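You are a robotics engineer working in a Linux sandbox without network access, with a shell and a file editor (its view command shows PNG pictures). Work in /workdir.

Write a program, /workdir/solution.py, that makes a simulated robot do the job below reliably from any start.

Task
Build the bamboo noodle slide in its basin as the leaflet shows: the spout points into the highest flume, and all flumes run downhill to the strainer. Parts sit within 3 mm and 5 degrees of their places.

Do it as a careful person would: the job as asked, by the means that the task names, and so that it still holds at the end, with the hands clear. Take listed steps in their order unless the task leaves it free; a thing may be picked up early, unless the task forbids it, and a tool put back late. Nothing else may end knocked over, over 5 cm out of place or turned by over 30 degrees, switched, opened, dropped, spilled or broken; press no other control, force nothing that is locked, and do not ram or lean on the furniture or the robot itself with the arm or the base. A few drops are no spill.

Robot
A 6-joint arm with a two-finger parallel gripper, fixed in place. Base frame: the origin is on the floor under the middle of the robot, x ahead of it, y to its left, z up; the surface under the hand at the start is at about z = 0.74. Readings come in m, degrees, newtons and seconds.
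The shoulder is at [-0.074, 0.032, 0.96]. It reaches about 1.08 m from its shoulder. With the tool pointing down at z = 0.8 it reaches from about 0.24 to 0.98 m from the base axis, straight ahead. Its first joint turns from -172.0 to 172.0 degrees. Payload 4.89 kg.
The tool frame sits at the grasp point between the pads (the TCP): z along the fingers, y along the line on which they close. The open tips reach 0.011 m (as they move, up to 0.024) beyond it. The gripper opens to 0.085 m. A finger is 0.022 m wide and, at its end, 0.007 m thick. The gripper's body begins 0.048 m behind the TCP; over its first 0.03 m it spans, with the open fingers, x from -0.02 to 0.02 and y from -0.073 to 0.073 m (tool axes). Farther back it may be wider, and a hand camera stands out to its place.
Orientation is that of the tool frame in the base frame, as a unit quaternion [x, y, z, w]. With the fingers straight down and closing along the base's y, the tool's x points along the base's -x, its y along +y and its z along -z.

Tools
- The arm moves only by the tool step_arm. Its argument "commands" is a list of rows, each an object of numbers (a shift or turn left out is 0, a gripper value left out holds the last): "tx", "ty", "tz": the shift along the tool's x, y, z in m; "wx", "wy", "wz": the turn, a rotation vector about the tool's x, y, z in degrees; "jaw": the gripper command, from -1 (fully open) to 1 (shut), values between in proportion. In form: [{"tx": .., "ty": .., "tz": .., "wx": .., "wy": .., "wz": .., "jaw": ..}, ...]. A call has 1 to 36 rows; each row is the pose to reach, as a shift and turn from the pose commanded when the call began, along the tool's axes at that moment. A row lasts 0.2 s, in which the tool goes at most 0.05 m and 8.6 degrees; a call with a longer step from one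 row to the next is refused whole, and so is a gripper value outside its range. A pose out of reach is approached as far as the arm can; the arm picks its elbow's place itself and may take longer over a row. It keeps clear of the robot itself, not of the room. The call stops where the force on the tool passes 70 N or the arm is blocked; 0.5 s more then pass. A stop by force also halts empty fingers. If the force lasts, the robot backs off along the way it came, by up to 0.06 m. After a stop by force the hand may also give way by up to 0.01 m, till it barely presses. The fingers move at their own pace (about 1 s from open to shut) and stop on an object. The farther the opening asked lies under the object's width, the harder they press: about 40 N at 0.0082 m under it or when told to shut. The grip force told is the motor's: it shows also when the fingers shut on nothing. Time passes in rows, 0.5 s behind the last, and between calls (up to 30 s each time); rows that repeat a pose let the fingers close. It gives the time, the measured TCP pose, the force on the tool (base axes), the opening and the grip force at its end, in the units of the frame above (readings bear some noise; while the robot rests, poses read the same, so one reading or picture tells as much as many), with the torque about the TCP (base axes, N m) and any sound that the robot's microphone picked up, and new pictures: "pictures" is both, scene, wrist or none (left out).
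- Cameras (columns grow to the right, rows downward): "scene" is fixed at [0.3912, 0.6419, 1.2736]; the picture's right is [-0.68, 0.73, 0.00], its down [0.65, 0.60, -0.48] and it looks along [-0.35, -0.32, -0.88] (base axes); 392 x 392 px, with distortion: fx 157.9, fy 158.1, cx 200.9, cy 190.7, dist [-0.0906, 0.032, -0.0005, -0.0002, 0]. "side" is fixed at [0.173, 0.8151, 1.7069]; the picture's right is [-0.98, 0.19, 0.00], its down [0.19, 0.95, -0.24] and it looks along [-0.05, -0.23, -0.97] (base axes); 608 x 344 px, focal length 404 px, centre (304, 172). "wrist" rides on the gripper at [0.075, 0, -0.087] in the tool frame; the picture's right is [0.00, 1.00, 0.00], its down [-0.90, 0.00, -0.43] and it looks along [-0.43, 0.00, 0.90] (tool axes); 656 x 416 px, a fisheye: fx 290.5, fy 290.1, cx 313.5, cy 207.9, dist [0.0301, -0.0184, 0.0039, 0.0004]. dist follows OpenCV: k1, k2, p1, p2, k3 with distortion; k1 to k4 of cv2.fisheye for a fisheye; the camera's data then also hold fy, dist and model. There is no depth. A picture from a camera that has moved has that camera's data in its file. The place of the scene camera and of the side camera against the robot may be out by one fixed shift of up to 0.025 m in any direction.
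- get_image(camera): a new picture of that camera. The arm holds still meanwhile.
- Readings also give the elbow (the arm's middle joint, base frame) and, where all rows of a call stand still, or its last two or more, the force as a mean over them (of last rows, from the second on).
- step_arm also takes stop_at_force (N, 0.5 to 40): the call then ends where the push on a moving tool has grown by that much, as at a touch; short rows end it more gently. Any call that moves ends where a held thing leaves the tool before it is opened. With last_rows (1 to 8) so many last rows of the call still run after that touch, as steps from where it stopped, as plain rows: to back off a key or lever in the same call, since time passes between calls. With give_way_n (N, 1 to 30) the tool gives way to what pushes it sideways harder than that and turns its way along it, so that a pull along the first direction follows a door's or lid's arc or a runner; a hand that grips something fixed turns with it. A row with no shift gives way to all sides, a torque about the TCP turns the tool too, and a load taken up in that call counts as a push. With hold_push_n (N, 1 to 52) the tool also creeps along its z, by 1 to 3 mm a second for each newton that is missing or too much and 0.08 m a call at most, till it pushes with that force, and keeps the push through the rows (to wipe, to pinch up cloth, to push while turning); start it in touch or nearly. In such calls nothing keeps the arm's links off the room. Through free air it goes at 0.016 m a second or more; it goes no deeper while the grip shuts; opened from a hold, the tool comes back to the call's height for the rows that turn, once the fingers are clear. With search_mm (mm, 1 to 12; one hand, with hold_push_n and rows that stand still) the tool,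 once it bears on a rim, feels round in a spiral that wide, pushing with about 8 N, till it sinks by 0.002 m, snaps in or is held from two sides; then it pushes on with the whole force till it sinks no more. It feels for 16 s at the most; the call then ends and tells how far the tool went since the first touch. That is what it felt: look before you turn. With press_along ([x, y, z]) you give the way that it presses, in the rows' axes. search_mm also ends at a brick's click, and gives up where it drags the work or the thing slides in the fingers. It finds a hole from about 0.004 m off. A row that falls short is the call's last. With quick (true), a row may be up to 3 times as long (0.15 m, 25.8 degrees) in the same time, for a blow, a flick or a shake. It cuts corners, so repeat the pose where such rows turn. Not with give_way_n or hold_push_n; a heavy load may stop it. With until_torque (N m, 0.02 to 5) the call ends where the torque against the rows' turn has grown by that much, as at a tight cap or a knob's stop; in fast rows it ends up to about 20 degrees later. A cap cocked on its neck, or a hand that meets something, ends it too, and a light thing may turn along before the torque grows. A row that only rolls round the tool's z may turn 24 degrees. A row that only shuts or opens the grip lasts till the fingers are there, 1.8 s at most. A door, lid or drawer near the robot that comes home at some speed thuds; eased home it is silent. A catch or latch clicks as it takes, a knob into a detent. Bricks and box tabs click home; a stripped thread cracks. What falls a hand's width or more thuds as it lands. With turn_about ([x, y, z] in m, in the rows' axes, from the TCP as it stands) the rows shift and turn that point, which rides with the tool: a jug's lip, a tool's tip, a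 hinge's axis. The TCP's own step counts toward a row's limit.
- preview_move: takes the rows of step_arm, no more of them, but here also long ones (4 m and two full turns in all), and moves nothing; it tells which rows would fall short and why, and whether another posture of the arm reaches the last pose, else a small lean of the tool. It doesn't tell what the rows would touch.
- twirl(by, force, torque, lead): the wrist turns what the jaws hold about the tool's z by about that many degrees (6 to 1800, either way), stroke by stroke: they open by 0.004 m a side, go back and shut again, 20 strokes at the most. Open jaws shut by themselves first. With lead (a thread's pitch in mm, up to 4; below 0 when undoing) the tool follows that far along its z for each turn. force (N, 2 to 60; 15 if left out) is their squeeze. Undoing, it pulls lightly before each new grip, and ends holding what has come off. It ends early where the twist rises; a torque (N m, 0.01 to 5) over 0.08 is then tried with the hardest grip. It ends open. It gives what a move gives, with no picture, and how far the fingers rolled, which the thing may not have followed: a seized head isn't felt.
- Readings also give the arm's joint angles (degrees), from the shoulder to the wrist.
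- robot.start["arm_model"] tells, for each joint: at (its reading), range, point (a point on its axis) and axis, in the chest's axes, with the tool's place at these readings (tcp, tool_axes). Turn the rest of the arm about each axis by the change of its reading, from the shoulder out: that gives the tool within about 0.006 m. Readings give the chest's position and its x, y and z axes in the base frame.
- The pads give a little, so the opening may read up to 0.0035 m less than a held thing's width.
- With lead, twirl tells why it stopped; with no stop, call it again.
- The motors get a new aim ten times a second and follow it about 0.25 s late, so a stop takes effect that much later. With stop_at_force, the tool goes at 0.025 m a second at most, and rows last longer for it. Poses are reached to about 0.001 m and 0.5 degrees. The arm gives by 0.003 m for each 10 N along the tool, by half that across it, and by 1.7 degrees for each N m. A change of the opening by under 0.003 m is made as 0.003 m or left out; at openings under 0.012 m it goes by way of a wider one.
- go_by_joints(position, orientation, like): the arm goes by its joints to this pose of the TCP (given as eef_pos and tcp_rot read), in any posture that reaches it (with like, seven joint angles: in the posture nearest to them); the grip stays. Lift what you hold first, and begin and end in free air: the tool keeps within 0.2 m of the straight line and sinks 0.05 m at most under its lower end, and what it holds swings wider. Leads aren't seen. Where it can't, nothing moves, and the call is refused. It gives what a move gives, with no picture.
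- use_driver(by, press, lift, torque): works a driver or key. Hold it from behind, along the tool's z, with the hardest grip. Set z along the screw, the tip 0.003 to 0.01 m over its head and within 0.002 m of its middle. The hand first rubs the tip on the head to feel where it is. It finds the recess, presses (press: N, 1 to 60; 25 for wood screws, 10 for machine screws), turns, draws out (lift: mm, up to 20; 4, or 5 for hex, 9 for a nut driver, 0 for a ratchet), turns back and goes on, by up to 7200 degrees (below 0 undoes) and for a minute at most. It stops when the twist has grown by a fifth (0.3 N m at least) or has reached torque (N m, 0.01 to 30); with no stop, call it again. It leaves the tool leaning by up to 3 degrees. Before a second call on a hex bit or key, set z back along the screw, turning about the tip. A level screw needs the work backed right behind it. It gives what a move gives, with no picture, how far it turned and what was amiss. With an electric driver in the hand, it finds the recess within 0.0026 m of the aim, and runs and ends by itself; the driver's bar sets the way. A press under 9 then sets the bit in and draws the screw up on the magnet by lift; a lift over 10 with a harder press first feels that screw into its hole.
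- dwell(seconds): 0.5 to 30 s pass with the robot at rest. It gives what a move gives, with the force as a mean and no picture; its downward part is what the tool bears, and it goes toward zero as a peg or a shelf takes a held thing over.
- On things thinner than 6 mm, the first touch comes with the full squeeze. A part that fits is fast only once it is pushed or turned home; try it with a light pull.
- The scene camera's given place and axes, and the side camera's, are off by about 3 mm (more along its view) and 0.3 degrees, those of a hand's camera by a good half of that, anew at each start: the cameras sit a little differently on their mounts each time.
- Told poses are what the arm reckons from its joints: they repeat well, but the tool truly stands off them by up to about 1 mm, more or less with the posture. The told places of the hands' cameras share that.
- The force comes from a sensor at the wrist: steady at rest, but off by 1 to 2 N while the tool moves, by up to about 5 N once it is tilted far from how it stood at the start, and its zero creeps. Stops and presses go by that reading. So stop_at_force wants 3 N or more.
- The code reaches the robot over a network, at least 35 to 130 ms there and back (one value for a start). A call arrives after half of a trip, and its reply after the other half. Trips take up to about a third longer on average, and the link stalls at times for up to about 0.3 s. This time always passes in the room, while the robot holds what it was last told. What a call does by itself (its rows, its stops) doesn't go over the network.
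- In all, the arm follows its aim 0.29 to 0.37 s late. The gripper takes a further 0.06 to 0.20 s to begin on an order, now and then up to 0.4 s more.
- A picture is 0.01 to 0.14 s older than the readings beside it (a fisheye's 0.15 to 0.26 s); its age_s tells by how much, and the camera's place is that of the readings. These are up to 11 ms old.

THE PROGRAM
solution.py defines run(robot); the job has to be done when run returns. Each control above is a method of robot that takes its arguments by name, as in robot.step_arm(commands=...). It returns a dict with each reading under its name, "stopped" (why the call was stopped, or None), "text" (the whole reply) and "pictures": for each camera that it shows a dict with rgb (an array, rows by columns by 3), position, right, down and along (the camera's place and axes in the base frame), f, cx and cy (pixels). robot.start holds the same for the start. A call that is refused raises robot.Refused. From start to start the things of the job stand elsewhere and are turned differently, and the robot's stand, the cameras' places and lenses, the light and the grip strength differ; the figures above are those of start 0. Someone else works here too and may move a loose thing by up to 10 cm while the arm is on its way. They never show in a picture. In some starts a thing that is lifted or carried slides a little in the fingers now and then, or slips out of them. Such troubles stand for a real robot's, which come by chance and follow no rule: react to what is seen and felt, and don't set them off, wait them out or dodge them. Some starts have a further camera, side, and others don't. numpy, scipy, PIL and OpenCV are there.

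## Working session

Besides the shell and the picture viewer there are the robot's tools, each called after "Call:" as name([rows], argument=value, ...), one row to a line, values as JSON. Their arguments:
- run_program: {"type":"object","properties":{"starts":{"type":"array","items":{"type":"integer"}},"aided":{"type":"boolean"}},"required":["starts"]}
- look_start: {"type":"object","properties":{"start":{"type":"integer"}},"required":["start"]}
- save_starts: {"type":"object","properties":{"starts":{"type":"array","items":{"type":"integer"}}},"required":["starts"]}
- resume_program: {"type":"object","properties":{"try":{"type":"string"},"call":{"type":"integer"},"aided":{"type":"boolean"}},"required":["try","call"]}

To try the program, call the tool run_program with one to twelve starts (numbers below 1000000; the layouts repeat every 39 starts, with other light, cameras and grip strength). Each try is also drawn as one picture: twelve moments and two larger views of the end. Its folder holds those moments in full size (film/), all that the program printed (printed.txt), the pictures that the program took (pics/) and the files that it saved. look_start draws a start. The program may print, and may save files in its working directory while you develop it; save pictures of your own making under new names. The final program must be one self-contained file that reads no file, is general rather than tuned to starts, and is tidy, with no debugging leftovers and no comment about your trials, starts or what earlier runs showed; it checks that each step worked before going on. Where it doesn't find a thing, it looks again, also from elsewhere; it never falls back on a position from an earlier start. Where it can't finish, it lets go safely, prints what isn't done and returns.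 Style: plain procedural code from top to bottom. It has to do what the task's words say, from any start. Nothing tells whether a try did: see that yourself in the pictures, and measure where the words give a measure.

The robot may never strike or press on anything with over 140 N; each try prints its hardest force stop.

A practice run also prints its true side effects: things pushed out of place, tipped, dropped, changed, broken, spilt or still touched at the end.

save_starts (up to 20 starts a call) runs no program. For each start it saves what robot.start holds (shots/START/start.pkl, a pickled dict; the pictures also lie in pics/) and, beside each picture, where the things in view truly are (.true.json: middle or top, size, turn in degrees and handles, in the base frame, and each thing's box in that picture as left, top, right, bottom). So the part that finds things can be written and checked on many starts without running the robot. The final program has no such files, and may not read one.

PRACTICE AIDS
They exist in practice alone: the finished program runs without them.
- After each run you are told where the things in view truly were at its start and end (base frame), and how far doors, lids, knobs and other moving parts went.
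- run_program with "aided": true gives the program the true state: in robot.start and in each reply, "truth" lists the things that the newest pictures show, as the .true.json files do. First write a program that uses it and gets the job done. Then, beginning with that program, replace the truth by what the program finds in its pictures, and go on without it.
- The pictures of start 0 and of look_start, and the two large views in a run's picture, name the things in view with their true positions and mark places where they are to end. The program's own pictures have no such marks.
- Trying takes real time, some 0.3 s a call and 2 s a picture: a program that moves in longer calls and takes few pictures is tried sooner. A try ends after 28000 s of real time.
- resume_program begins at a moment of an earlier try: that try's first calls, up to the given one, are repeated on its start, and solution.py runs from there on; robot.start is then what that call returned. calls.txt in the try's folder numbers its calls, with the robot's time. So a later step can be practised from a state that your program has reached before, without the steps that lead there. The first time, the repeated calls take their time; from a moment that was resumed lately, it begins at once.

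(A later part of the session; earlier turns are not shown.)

View /workdir/v/s.png

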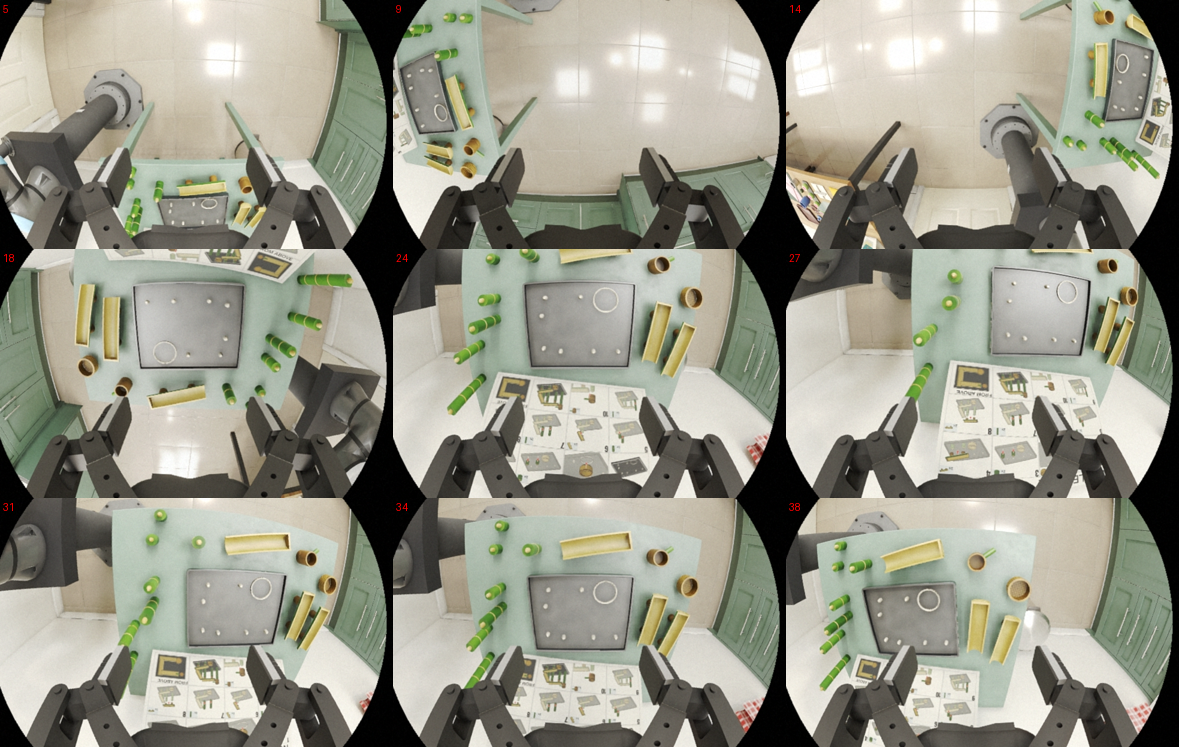

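```bash
cd /workdir && wc -l src/*.py && cat src/a_model.py && cat src/f_find.py
```

```text
  133 src/a_model.py
  418 src/b_plan.py
   78 src/c_move.py
   86 src/d_shape.py
  223 src/e_see.py
  124 src/f_find.py
  415 src/g_job.py
   82 src/proto.py
   67 src/z_dbg.py
   15 src/z_drop.py
 1641 total
"""Builds the bamboo noodle slide in its basin, in the order of the leaflet.

The wrist camera finds the parts and measures them, on the table and in the
hand.  Every move is checked against a model of the hand, the arm and the
table.  Lengths are in metres, angles in degrees.
"""
import functools
import itertools

import cv2
import numpy as np
from scipy import ndimage
from scipy.spatial.transform import Rotation

# ---------------------------------------------------------------- the kit
# A part's frame has its origin in the middle of its underside and z up.
# A flume's x runs downhill, the cup's x along its spout.
POST_HEIGHT = {"short post": 0.028, "medium post": 0.070, "tall post": 0.112, "riser": 0.168}
POST_RADIUS = 0.013
FLUME_RIM = 0.0429
FLUME_SLOPE = 0.098
FLUME_FOOT = 0.040
FLUME_WALL = -0.0735  # the closed upper end
WIDTH = {**{kind: 0.026 for kind in POST_HEIGHT}, "flume": 0.042, "spout cup": 0.040, "strainer": 0.056}
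ROUND = [*POST_HEIGHT, "strainer"]
BY_SIZE = ["flume", "strainer", "spout cup", "riser", "tall post", "medium post", "short post"]
BASIN_SIZE = np.array([0.256, 0.211])
BASIN_FLOOR = 0.008
BASIN_PEGS = np.array([(78, -68), (-2, -68), (88, -26), (88, 54), (46, 62), (-34, 62), (-95, 62)]) / 1000
BASIN_RING = np.array([-0.059, -0.062])

# The leaflet's steps: part, place in the basin, height over its floor, turn.
STEPS = [
    ("strainer", BASIN_RING, 0.0, None),
    ("short post", BASIN_PEGS[0], 0.0, None),
    ("short post", BASIN_PEGS[1], 0.0, None),
    ("flume", BASIN_PEGS[0:2].mean(0), POST_HEIGHT["short post"], 180),
    ("medium post", BASIN_PEGS[2], 0.0, None),
    ("medium post", BASIN_PEGS[3], 0.0, None),
    ("flume", BASIN_PEGS[2:4].mean(0), POST_HEIGHT["medium post"], -90),
    ("tall post", BASIN_PEGS[4], 0.0, None),
    ("tall post", BASIN_PEGS[5], 0.0, None),
    ("flume", BASIN_PEGS[4:6].mean(0), POST_HEIGHT["tall post"], 0),
    ("riser", BASIN_PEGS[6], 0.0, None),
    ("spout cup", BASIN_PEGS[6], POST_HEIGHT["riser"], 0),
]

RESTS_UNDER = {1: 3, 2: 3, 4: 6, 5: 6, 7: 9, 8: 9, 10: 11}

# How a part rests when it has tipped over: turns about z, y and x.
TIPPED = {**{kind: [(0, 90, 0)] for kind in ROUND}, "flume": [(0, 0, 78), (0, 0, -78)],
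          "spout cup": [(73, 90, 0), (-73, 90, 0)]}

# How far off a first guess of a pose may be, in mm along and degrees about x, y and z.
STANDING = (10, 10, 0, 0, 0, 10)
FALLEN = (10, 10, 6, 10, 10, 10)
SEATED = (1, 1, 4, 2, 2, 4)
MOUNT = (2, 2, 2, 0.2, 0.2, 0.2)

# ---------------------------------------------------------------- the robot
OPEN = 0.085
ROWS_PER_CALL = 20
TABLE_HEIGHT = 0.74
UPPER_ARM, FOREARM, ARM_OFFSET, WRIST_LINK, TOOL_LENGTH = 0.425, 0.392, 0.134, 0.100, 0.242
CAMERA = np.array([0.075, 0, -0.087])
HAND_CORNERS = np.array([(0, 0.072, -0.07, 1), (0, -0.072, -0.07, 1), (0, 0.05, 0.01, 1), (0, -0.05, 0.01, 1),
                         (0.1, 0, -0.08, 1), (0.1, 0, -0.135, 1), (-0.058, 0, -0.1, 1)])
MAST = np.array([-0.135, -0.185])  # from the first joint's axis
APPROACH, RELEASE = 0.016, 0.010  # how much wider than a part the fingers open
HOVER, LIFT, SIGHT, NEAR = 0.055, 0.018, 0.035, 0.016  # heights over a grasp or a place
HIGH = 0.33
NUDGES = np.array([(0, 0, 0), (0, 0, 0), (2, 0, 0), (-2, 0, 0), (0, 2, 0), (0, -2, 0)]) / 1000

# Stands for pictures: along the basin, toward the leaflet, over the table, and the hand's turn.
OVERVIEW = [(0.17, 0.04, HIGH, 0), (0.17, -0.12, HIGH, 0), (0, -0.10, HIGH, 0), (-0.17, -0.12, HIGH, 0),
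            (-0.17, 0.04, HIGH, 0)]
SECOND_LOOKS = [[(x, y, 0.26, yaw) for x, y, yaw in ((-0.22, 0.05, 45), (-0.22, -0.18, 0), (0, -0.22, 0),
                                                     (0.22, -0.18, 0), (0.22, 0.05, -45), (0, 0, 0))],
                [(x, y, HIGH, yaw) for x, y, yaw in ((0.15, 0, -90), (0.15, -0.2, -90), (0, -0.1, -90),
                                                     (0, -0.1, 90), (-0.15, -0.2, 90), (-0.15, 0, 90))]]
CLOSE_LOOKS = [(0, 0, 0.17, yaw) for yaw in (-70, 0, 90)]
UP = np.array([0.0, 0.0, 1.0])
FINGERS_DOWN = np.diag([1.0, -1.0, -1.0])


# ---------------------------------------------------------------- geometry
def turn(axis, degrees):
    return Rotation.from_rotvec(np.multiply.outer(degrees, axis), degrees=True).as_matrix()


def spin(degrees):
    return turn(UP, degrees)


def unit(v):
    return v / np.maximum(np.linalg.norm(v, axis=-1, keepdims=True), 1e-12)


def frame(p=(0, 0, 0), R=np.eye(3)):
    T = np.eye(4)
    T[:3, :3], T[:3, 3] = R, p
    return T


def shifted(T, shift):
    return frame(T[:3, 3] + shift, T[:3, :3])


def apply(T, points):
    return points @ T[:3, :3].T + T[:3, 3]


def angle_between(a, b):
    return np.degrees(np.arccos(np.clip(np.sum(unit(a) * unit(b), axis=-1), -1, 1)))


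def heading(v):
    return np.degrees(np.arctan2(v[..., 1], v[..., 0]))


def wrap(degrees):
    return (degrees + 180) % 360 - 180


def plane_grid(centre, radius, pitch, z):
    steps = np.arange(-radius, radius + pitch / 2, pitch)
    x, y = np.meshgrid(centre[0] + steps, centre[1] + steps)
    return np.dstack([x, y, np.full(x.shape, z)])


def circle(radius, z, n, centre=(0, 0)):
    a = (np.arange(n) + 0.5) * 2 * np.pi / n
    return np.stack([centre[0] + radius * np.cos(a), centre[1] + radius * np.sin(a), np.full(n, z)], 1)


# ---------------------------------------------------------------- finding things
def where_posts_show(picture, table):
    """Roughly where the scene camera sees green parts, or None."""
    rows, columns = np.nonzero(likeness(without_cast(picture["rgb"], True))[..., GREEN] > 0.9)
    rays = (np.outer((columns - picture["cx"]) / picture["f"], picture["right"])
            + np.outer((rows - picture["cy"]) / picture["f"], picture["down"]) + picture["along"])
    rays = rays[rays[:, 2] < -0.1]
    places = picture["position"] + rays * (table + 0.04 - picture["position"][2]) / rays[:, 2:]
    places = places[np.linalg.norm(places[:, :2], axis=1) < 0.9]
    return np.median(places, axis=0) if len(places) > 30 else None


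def basin_guesses(view, table):
    """Poses at which a white ring and pegs show in a picture, with how well they do."""
    pitch = 0.002
    grid = plane_grid(view["pose"][:3, 3], 0.45, pitch, table + BASIN_FLOOR + 0.005)
    pixels = project(view, grid).astype(np.float32)
    light = np.log(cv2.remap(view["light"], pixels, None, cv2.INTER_LINEAR) + 10)
    bright = cv2.GaussianBlur(light, (0, 0), 0.8) - cv2.GaussianBlur(light, (0, 0), 3)
    bright = ramp(bright, 0, 0.08) * pick_pixels(view["likes"][..., 0] * view["free"], pixels)
    thin = cv2.dilate(bright, np.ones((2, 2)))
    ring = sum(np.roll(layer, -np.rint(p[1::-1] / pitch).astype(int), (0, 1)) * sign / 24
               for layer, radius, sign in ((thin, 0.0274, 1), (bright, 0.019, -1)) for p in circle(radius, 0, 24))
    peaks = np.argwhere((ring == ndimage.maximum_filter(ring, 15)) & (ring > 0.35))
    spots = cv2.blur(bright, (3, 3))
    spots = cv2.dilate(spots, np.ones((3, 3))) - cv2.blur(bright, (13, 13))
    yaws = np.arange(0, 360, 1.5)
    offsets = (BASIN_PEGS - BASIN_RING) @ spin(yaws)[:, :2, :2].transpose(0, 2, 1) / pitch
    guesses = []
    for row, column in peaks:
        pegs = pick_pixels(spots, offsets + (column, row)).mean(1)
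        R = spin(yaws[np.argmax(pegs)])
        middle = grid[row, column, :2] - R[:2, :2] @ BASIN_RING
        guesses.append((ring[row, column] * pegs.max(), frame((*middle, table), R)))
    return guesses


def find_basin(views, table):
    guesses = [(score, pose, view) for view in views for score, pose in basin_guesses(view, table) if score > 0.2]
    for score, pose, view in sorted(guesses, key=lambda guess: -guess[0])[:4]:
        basin = {"kind": "basin", "pose": pose}
        fit([view], [basin], [], (8, 8, 4, 0.5, 0.5, 4), (5, 4, 3, 2))
        if score * judge([view], basin, [])[2] > 0.18:
            return {"kind": "basin", "pose": frame((*basin["pose"][:2, 3], table), spin(heading(basin["pose"][:3, 0])))}
    return None


def find_leaflet(views, basin):
    """The sheet leans behind one of the basin's long sides: its white margin stands out from the table."""
    def contrast(poses, points, inward):
        total = 0
        for view in views:
            inside, outside = (project(view, (points + side * inward) @ poses[:, :3, :3].transpose(0, 2, 1)
                                       + poses[:, None, :3, 3]) for side in (0.004, -0.005))
            light, plain = view["light"], view["likes"][..., 0] * view["free"]
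            step = np.clip((pick_pixels(light, inside) - pick_pixels(light, outside)) / 20, -1, 1)
            total = total + np.mean(step * pick_pixels(plain, inside) * pick_pixels(plain, outside), axis=1)
        return total / len(views)

    slope = np.array([0, 0.589, 0.808])
    poses = np.array([basin["pose"] @ frame(R=spin(side)) @ frame((0, distance, 0), spin(yaw)) for side in (0, 180)
                      for distance in np.arange(0.115, 0.22, 0.002) for yaw in np.arange(-15, 15.1, 0.75)])
    scores = contrast(poses, np.outer(np.linspace(-0.14, 0.14, 40), (1, 0, 0)), slope)
    if scores.max() < 0.25:
        return None
    poses = np.array([poses[np.argmax(scores)] @ frame((x, 0, 0)) for x in np.arange(-0.12, 0.12, 0.002)])
    sides = np.array([(x, 0, 0) + s * slope for x in (-0.21, 0.21) for s in np.linspace(0.005, 0.09, 12)])
    scores = (contrast(poses, sides, -np.sign(sides) * (1, 0, 0))
              + 3 * contrast(poses, np.outer(np.linspace(-0.21, 0.21, 106), (1, 0, 0)), slope))
    return {"kind": "leaflet", "pose": poses[np.argmax(scores)]}


def unexplained(view, known):
    """For each pixel and colour: positive where it speaks for a part not yet known, negative where against."""
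    drawing = draw(view, known, known)
    colours = drawing["colours"][drawing["faces"]]
    taken = cv2.dilate(((colours > 0) & (colours < WHITE)).astype(np.uint8), np.ones((3, 3)))
    plain = view["likes"][..., :1]
    evidence = 1.3 * view["likes"] - 0.7 * plain - 0.3
    evidence[..., :1] = 1 - 2 * plain
    return evidence * (view["free"] & (taken == 0))[..., None]


def search(world, views, kind, tilt):
    """The part of this kind and tilt that best accounts for what the known things leave unexplained, or None."""
    model, known = shape(kind), things_but(world)
    evidence = [unexplained(view, known) for view in views]
    probes = np.searchsorted(np.cumsum(model["areas"]), (np.arange(90) + 0.5) / 90 * model["areas"].sum())
    middle = np.average(model["middles"], 0, model["areas"])
    R = Rotation.from_euler("zyx", tilt, degrees=True).as_matrix()
    height = (R[2] @ middle - (model["quads"] @ R[2]).min()) * UP
    cells = plane_grid((0, 0), 0.45, 0.005, 0).reshape(-1, 3)
    cells[np.all(np.abs(cells[:, :2]) < BASIN_SIZE / 2, axis=1), 2] = BASIN_FLOOR
    cells = apply(world["basin"]["pose"], cells) + height
    votes = [pick_pixels(cv2.dilate(e[..., 0], np.ones((5, 5))), project(view, cells))
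             for view, e in zip(views, evidence)]
    cells = cells[(np.sum(votes, 0) > 0.5) & (np.sum(votes, 0) > 0.3 * np.sum(np.abs(votes), 0))]
    guesses = []
    for yaw in [] if len(cells) == 0 else range(0, 360, 10) if any(tilt) or kind not in ROUND else [0]:
        T = frame(R=spin(yaw) @ R) @ frame(-middle)
        points = cells[:, None] + apply(T, model["middles"][probes])
        normals, colours = model["normals"][probes] @ T[:3, :3].T, model["colours"][probes]
        scores = np.zeros(len(cells))
        for view, e in zip(views, evidence):
            facing = np.maximum(unit(view["pose"][:3, 3] - cells) @ normals.T, 0)
            votes = pick_pixels(e, project(view, points))[:, np.arange(len(probes)), colours]
            scores += np.sum(np.maximum(votes, may_glare(colours, normals) - 1.0) * facing, 1)
        guesses.append((scores.max(), shifted(T, cells[np.argmax(scores)])))
    best, tried = None, []
    for score, pose in sorted(guesses, key=lambda guess: -guess[0]):
        if score < 0.75 * max(guess[0] for guess in guesses) or score <= 0 or len(tried) == 6:
            break
        if any(np.all(np.abs(pose - other) < (0.45, 0.45, 0.45, 0.04)) for other in tried):
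            continue
        tried.append(pose)
        part = {"kind": kind, "pose": pose, "step": None}
        fit(views, [part], known, FALLEN if any(tilt) else STANDING, (7, 5, 3, 2), frame(apply(pose, middle)))
        pixels, coloured, outlined = judge(views, part, known)
        part["rating"] = coloured * outlined
        if pixels > 300 and coloured > 0.6 and outlined > 0.4 and (best is None or part["rating"] > best["rating"]):
            best = part
    return best
```

```bash
cd /workdir && cat src/g_job.py
```

```text
# ---------------------------------------------------------------- looking
def look(robot, world):
    reply = robot.step_arm(commands=[{"tx": 0.0}], pictures="wrist")
    take_in(world, reply)
    return make_view(reply, world["mount"])


def look_from(robot, world, site, stands):
    """Pictures from some stands, given as x, y, z and the hand's turn in a frame; or from as near them as can be."""
    views = []
    for x, y, z, yaw in stands:
        for share, more in [(share, more) for share in (1, 0.75, 0.5, 0) for more in (0, 25, -25)]:
            goal = site @ frame((x * share, y * share, z), spin(yaw + more - 90) @ FINGERS_DOWN)
            if clearance(world, goal[None], OPEN, obstacles(world))[0] > 0.02 and travel(robot, world, goal, OPEN):
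                views.append(look(robot, world))
                break
    return views


def work_site(world):
    """The basin's frame, turned so that y points to the leaflet."""
    pose = world["basin"]["pose"]
    behind = world["leaflet"] and pose[:3, 1] @ world["leaflet"]["pose"][:3, 1] < 0
    return pose @ frame(R=spin(180 if behind else 0))


def on_table(world, part):
    return part["pose"][2, 2] > 0.999 and abs(part["pose"][2, 3] - world["table"]) < 0.003


def refit(world, views, part, spread, reaches=(7, 5, 3, 2), axes=None):
    """Fits a part anew near where it is thought to be.  False, and no change, where it doesn't show there.

    Edges pull it in from nearby only.  The second try reaches farther than the first, and as long as the fit
    is not a good one, it starts over from farther off.  Of two fits that are about as good, the nearer one wins.
    """
    others = things_but(world, part)
    axes = part["pose"] if axes is None else axes
    spread = np.array([*spread[:5], 0 if part["kind"] in ROUND else spread[5]])
    rng = np.random.default_rng(0)
    best, merit, (pixels, coloured, outlined) = part, -1, (0, 0, 0)
    for tries in range(20):
        leaps = rng.normal(0, spread * (1, 1, 1, 2.5, 2.5, 2.5), (4, 6)) * (rng.random((4, 6)) < 0.6)
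        trials = [{**part, "pose": axes @ motion(leap) @ np.linalg.inv(axes) @ best["pose"]} for leap in leaps]
        scores = [n * (share - 0.5) * (1 + found) for n, share, found in
                  (judge(views[:2], trial, others) for trial in trials if tries > 1)]
        trial = trials[np.argmax(scores)] if scores else dict(part)
        trial["doubt"] = fit(views, [trial], others, spread, reaches if tries else reaches[-3:], axes)[1]
        verdict = judge(views, trial, others)
        worth = verdict[1] * verdict[2] - min(10 * np.linalg.norm((trial["pose"] - part["pose"])[:3, 3]), 0.08)
        if verdict[0] >= 0.6 * pixels and worth > merit + 0.02:
            best, merit, (pixels, coloured, outlined) = trial, worth, verdict
        if tries and coloured * outlined > 0.81 - 0.01 * tries:
            break
    shows = pixels > 100 and coloured > 0.45 and outlined > 0.45
    if shows:
        part.update(best, rating=coloured * outlined)
    return shows


def rated(world, views, kind, pose):
    """A part of this kind near a pose, if the pictures show one there; else None."""
    part = {"kind": kind, "pose": pose, "step": None}
    return part if refit(world, views, part, SEATED) else None


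def refit_loose(world, views, part):
    return refit(world, views, part, STANDING if on_table(world, part) else FALLEN)


def refit_slide(world, views, spread, reaches, mount_spread=(0,) * 6):
    """Fits the basin and all that is built in it as one, and the camera's mount if that is given a spread."""
    group = [world["basin"]] + [part for part in world["parts"] if part["step"] is not None]
    correction, _ = fit(views, group, things_but(world, *group), spread, reaches, None, mount_spread)
    world["mount"] = world["mount"] @ correction
    return judge(views, world["basin"], things_but(world, world["basin"]))


def follow_slide(world, view):
    """Refits the slide in a picture taken over it: finely, then more widely, and keeps the better fit."""
    if off_basin(world, world["tool"]) < 0.03:
        outlined = refit_slide(world, [view], (1.5, 1.5, 0, 0, 0, 0.5), (3, 2, 2))[2]
        poses = [(thing, thing["pose"]) for thing in things_but(world)]
        if refit_slide(world, [view], (4, 4, 0, 0, 0, 0.5), (10, 7, 4, 2, 2))[2] < outlined:
            for thing, pose in poses:
                thing["pose"] = pose


def is_gone(world, view, part):
    pixels, coloured, _ = judge([view], part, things_but(world, part))
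    return pixels > 500 and coloured < 0.3


def check_parts(world, view):
    """A part that is gone from its place may stand anywhere, also in the arm's way."""
    for part in world["parts"]:
        if is_gone(world, view, part):
            raise Setback(f"the {part['kind']} is gone from its place")


def is_seated(world, part, step):
    off = np.linalg.inv(step_pose(world, step)) @ part["pose"]
    turned = 0 if part["kind"] in ROUND else abs(heading(off[:3, 0]))
    return np.linalg.norm(off[:3, 3]) < 0.0027 and angle_between(off[:3, 2], UP) < 3 and turned < 3.5


def book_in(world, part, step):
    """Counts a part as built in if it sits at the place of a step."""
    part["step"] = step if is_seated(world, part, step) else None
    if part["step"] is not None:
        part["pose"] = step_pose(world, step)
    return part["step"] is not None


def open_steps(world):
    return [step for step in range(len(STEPS)) if all(part["step"] != step for part in world["parts"])]


def missing(world):
    return [kind for kind in BY_SIZE for _ in range(sum(step[0] == kind for step in STEPS)
                                                    - sum(part["kind"] == kind for part in world["parts"]))]


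def locate_basin(robot, world):
    """Looks down from high up, first where the scene camera sees the kit, until the basin shows."""
    if world["tool"][2, 3] < world["table"] + HIGH:
        rise(robot, world, world["table"] + HIGH - world["tool"][2, 3])
    spots = [world["tool"][:3, 3]]
    hint = where_posts_show(robot.start["pictures"]["scene"], world["table"])
    if hint is not None:
        spots = [hint, (hint + spots[0]) / 2] + spots
    yaw = heading(world["tool"][:3, 0]) + 90
    for spot in spots:
        for more in (0, 90, -90, 180):
            views = look_from(robot, world, frame((*spot[:2], world["table"])), [(0, 0, HIGH, yaw + more)])
            world["basin"] = find_basin(views, world["table"])
            if world["basin"]:
                return
    raise Setback("the basin was not found")


def locate_leaflet(robot, world):
    site = world["basin"]["pose"]
    if (heading(site[:3, 0]) - heading(world["tool"][:3, 0])) % 360 > 180:
        site = site @ frame(R=spin(180))
    for yaws in ((0, 180), (90, -90), (30, 150)):
        views = look_from(robot, world, site, [(0, 0, HIGH, yaw) for yaw in yaws])
        refit_slide(world, views, (8, 8, 0, 0, 0, 3), (6, 4, 3, 2), MOUNT)
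        world["leaflet"] = find_leaflet(views, world["basin"]) if views else None
        if world["leaflet"]:
            return


def find_missing(world, views):
    """Searches the pictures for the parts that are not accounted for: standing, tipped over or at their steps."""
    for kind in missing(world):
        finds = [search(world, views, kind, (0, 0, 0))]
        steps = [step for step in open_steps(world) if STEPS[step][0] == kind]
        if world["kit area"] is not None:
            finds += [search(world, views, kind, tilt) for tilt in TIPPED[kind]]
            finds += [rated(world, views, kind, step_pose(world, step)) for step in steps]
        part = max(filter(None, finds), key=lambda part: part["rating"] + 0.1 * part["pose"][2, 2], default=None)
        if part:
            world["parts"].append(part)
            any(book_in(world, part, step) for step in steps)


def survey(robot, world):
    """Looks the table over, checks what is known and finds what is missing.  Returns the pictures."""
    views = look_from(robot, world, work_site(world), OVERVIEW)
    if refit_slide(world, views, (3, 3, 0, 0, 0, 1), (5, 3, 2))[2] < 0.35:
        world["basin"] = find_basin(views, world["table"]) or world["basin"]
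    for part in sorted(world["parts"], key=lambda part: -part["pose"][2, 3]):
        if covered(world, part):
            continue
        if not (refit_loose(world, views, part) if part["step"] is None else refit(world, views, part, SEATED)):
            forget(world, part)
        elif part["step"] is not None:
            book_in(world, part, part["step"])
    find_missing(world, views)
    for stands in SECOND_LOOKS:
        if missing(world):
            more = look_from(robot, world, work_site(world), stands)
            find_missing(world, more)
            views += more
    return views


def calibrate(robot, world, views):
    """Seen from close by with the hand turned three ways, the basin tells how the camera sits on its mount."""
    views = views + look_from(robot, world, work_site(world), CLOSE_LOOKS)
    refit_slide(world, views, (5, 5, 0, 0, 0, 2), (5, 3, 2, 2), MOUNT)
    for part in world["parts"]:
        refit_loose(world, views, part)
    footprints = [balls(thing["kind"], thing["pose"])[:, :2] for thing in things_but(world, world["leaflet"])]
    world["kit area"] = cv2.convexHull(np.vstack(footprints).astype(np.float32))


# ---------------------------------------------------------------- taking and setting down
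def take(robot, world, plan):
    """Grips the part of a plan and lifts it.  False where it stands elsewhere, so that a new plan is needed."""
    part, hold, way = plan["part"], plan["hold"], plan["way"]
    planned = part["pose"]
    part["tried"] = [*part.get("tried", []), planned @ hold]
    if not travel(robot, world, shifted(planned @ hold, HOVER * way), plan["width"] + APPROACH):
        raise Setback(f"there is no way to the {part['kind']}")
    view = look(robot, world)
    refit_loose(world, [view], part)
    check_parts(world, view)
    if np.abs(balls(part["kind"], part["pose"]) - balls(part["kind"], planned)).max() > 0.005:
        part["tried"] = []
        return False
    hover = shifted(part["pose"] @ hold, HOVER * way)
    glide(robot, world, hover)
    if not feel_down(robot, world, HOVER, 5, way):
        view = look(robot, world)
        refit_loose(world, [view], part)
        if np.linalg.norm((part["pose"] @ hold - world["tool"])[:3, 3]) < 0.004 and not is_gone(world, view, part):
            in_hand = np.linalg.inv(world["tool"]) @ part["pose"]
            set_opening(robot, world, 0)
            if abs(world["opening"] - plan["width"]) < 0.003:
                world.update({"held": part, "in hand": in_hand, "grip": world["opening"], "origin": part["pose"]})
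                part["step"] = None
                rise(robot, world, LIFT)
                return True
            set_opening(robot, world, plan["width"] + APPROACH)
    glide(robot, world, hover)
    raise Setback(f"the fingers did not get round the {part['kind']}")


def measure(robot, world):
    """Finds how the held part sits in the fingers, and where the basin is, in one picture."""
    part, view = world["held"], look(robot, world)
    closing, axis = world["tool"][:3, 1], part["pose"][:3, 2]
    axis = unit(axis - closing * (axis @ closing))
    pads = apply(world["tool"], (tip_travel(world["grip"]) - 0.008) * UP)
    axes = frame(pads, np.column_stack([np.cross(closing, axis), closing, axis]))
    spread = (3, 1, 5, 3, 4, 1) if part["kind"] == "flume" else (3, 1, 8, 0.5, 4, 8)
    if refit(world, [view], part, spread, (12, 8, 5, 3, 2), axes) and part["doubt"][4] < 0.9:
        world["in hand"] = np.linalg.inv(world["tool"]) @ part["pose"]
    part["pose"] = world["tool"] @ world["in hand"]
    follow_slide(world, view)


def over(world, goal, height):
    """The tool pose that has the held part straight over a goal, which is given in the basin's frame."""
    return shifted(world["basin"]["pose"] @ goal @ np.linalg.inv(world["in hand"]), height * UP)


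def carry(robot, world, goals):
    """Brings the held part over one of the goals, and returns that one in the basin's frame; or None."""
    goals = np.linalg.inv(world["basin"]["pose"]) @ goals
    for tries in range(4):
        best = best_goal(world, world["basin"]["pose"] @ goals, np.linalg.inv(world["in hand"]), world["grip"],
                         obstacles(world, world["held"]), world["tool"])
        if best is None:
            return None
        goal = np.linalg.inv(world["basin"]["pose"]) @ best[0]
        off = np.linalg.inv(over(world, goal, SIGHT)) @ world["tool"]
        if tries and np.linalg.norm(off[:3, 3]) < 0.006 and np.trace(off[:3, :3]) > 2.997:
            return goal
        if not travel(robot, world, over(world, goal, SIGHT)):
            return None
        measure(robot, world)
    return None


def height_over(world, goal):
    return (world["tool"] - over(world, goal, 0))[2, 3]


def seat(robot, world, goal):
    """Lowers the held part onto its goal and presses it home.  Where it lands on a peg's top, it tries beside.

    A flume is pressed harder only once it is well on its pegs, as it would else roll out of the fingers.
    """
    on_pegs = 0.006 if world["held"]["kind"] == "flume" else NEAR
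    for nudge in NUDGES:
        glide(robot, world, over(world, goal, NEAR))
        measure(robot, world)
        glide(robot, world, shifted(over(world, goal, NEAR), nudge))
        if feel_down(robot, world, NEAR + 0.008, 8) and 0.0015 < height_over(world, goal) < on_pegs:
            feel_down(robot, world, 0.015, 12)
        measure(robot, world)
        if abs(height_over(world, goal)) < 0.003:
            return True
        rise(robot, world, max(NEAR - height_over(world, goal), 0.005))
        if world["opening"] < world["grip"] - 0.001:  # it has begun to roll and needs a new grip
            break
    return False


def aim_spout(robot, world, goal):
    """A press may roll the cup between the pads: turns it back on its peg."""
    cup = world["held"]["pose"]
    off = heading(cup[:3, 0]) - heading((world["basin"]["pose"] @ goal)[:3, 0])
    if abs(wrap(off)) > 1:
        glide(robot, world, cup @ frame(R=spin(-off)) @ np.linalg.inv(world["in hand"]))


def let_go(robot, world):
    world["held"] = None
    set_opening(robot, world, world["grip"] + RELEASE)
    rise(robot, world, HOVER)


def put_back(robot, world):
    """Sets the held part down where it came from or on a free place; failing that, lowers it where it is."""
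    part = world["held"]
    for goals in [world["origin"][None]] + [alike(part["kind"], pose) for pose in free_places(world, part)[:8]]:
        goal = carry(robot, world, goals)
        if goal is not None:
            glide(robot, world, over(world, goal, SIGHT))
            break
    feel_down(robot, world, world["tool"][2, 3] - world["table"], 5)
    let_go(robot, world)


def transfer(robot, world, plan):
    """Carries out a plan, and checks in a picture that the part ends where it should."""
    part, step = plan["part"], plan["step"]
    if not take(robot, world, plan):
        return
    goal = carry(robot, world, plan["goals"])
    if goal is None or not seat(robot, world, goal):
        raise Setback(f"the {part['kind']} could not be set in its place")
    if part["kind"] == "spout cup" and step is not None:
        aim_spout(robot, world, goal)
    let_go(robot, world)
    part["pose"] = world["basin"]["pose"] @ goal
    view = look(robot, world)
    follow_slide(world, view)
    if not (refit_loose(world, [view], part) if step is None else refit(world, [view], part, SEATED)):
        raise Setback(f"the {part['kind']} did not stay where it was put")
    if step is not None and not book_in(world, part, step):
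        part["step"] = step
        raise Setback(f"the {part['kind']} may not sit right")
    check_parts(world, view)


def drag(robot, world, part, start, goal):
    """Lays the shut fingertips on a fallen post and draws it along."""
    if not travel(robot, world, shifted(start, HOVER * UP), 0):
        raise Setback(f"there is no way to the {part['kind']}")
    check_parts(world, look(robot, world))
    if feel_down(robot, world, HOVER + 0.005, 4):
        shift = (goal - start)[:3, 3]
        send(robot, world, [shifted(world["tool"], share * shift) for share in np.linspace(0, 1, 20)], hold_push_n=5)
        part["pose"] = shifted(part["pose"], shift)
    rise(robot, world, HOVER)
    world["unsure"] = True


# ---------------------------------------------------------------- the job
def work(robot, world):
    """Does what is due next.  True once all steps are done and a last look has borne that out."""
    if world["held"]:
        put_back(robot, world)
    if world["basin"] is None:
        locate_basin(robot, world)
        locate_leaflet(robot, world)
    if world["unsure"] or not open_steps(world):
        views = survey(robot, world)
        if world["kit area"] is None:
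            calibrate(robot, world, views)
        world["unsure"] = False
        if not open_steps(world):
            return True
    step = open_steps(world)[0]
    plan = plan_step(world, step) or plan_detour(world, step) or plan_clearing(world, step)
    if plan:
        transfer(robot, world, plan)
    elif plan := plan_drag(world, step):
        drag(robot, world, *plan)
    else:
        raise Setback(f"no {STEPS[step][0]} can be brought to its place")
    return False


def withdraw(robot, world):
    """Leaves the hand empty, open and well above the table."""
    if world["held"]:
        put_back(robot, world)
    if world["basin"]:
        look_from(robot, world, work_site(world), [(0, -0.1, HIGH, 0)])


def run(robot):
    start = robot.start
    world = {"table": TABLE_HEIGHT, "shoulder": np.add(start["chest position"], start["arm_model"]["point"][0]),
             "mount": np.eye(4), "basin": None, "leaflet": None, "kit area": None, "parts": [], "held": None,
             "unsure": True}
    take_in(world, start)
    in_a_row = 0
    for _ in range(5 * len(STEPS)):
        try:
            if work(robot, world):
                break
            in_a_row = 0
        except (Setback, robot.Refused) as setback:
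            print(f"Setback: {setback}.")
            world["unsure"] = True
            in_a_row += 1
            if in_a_row == 6:
                break
    for _ in range(2):
        try:
            withdraw(robot, world)
            break
        except (Setback, robot.Refused) as setback:
            print(f"Setback: {setback}.")
    if open_steps(world):
        print("Not done:", ", ".join(f"step {step + 1} ({STEPS[step][0]})" for step in open_steps(world)))
```

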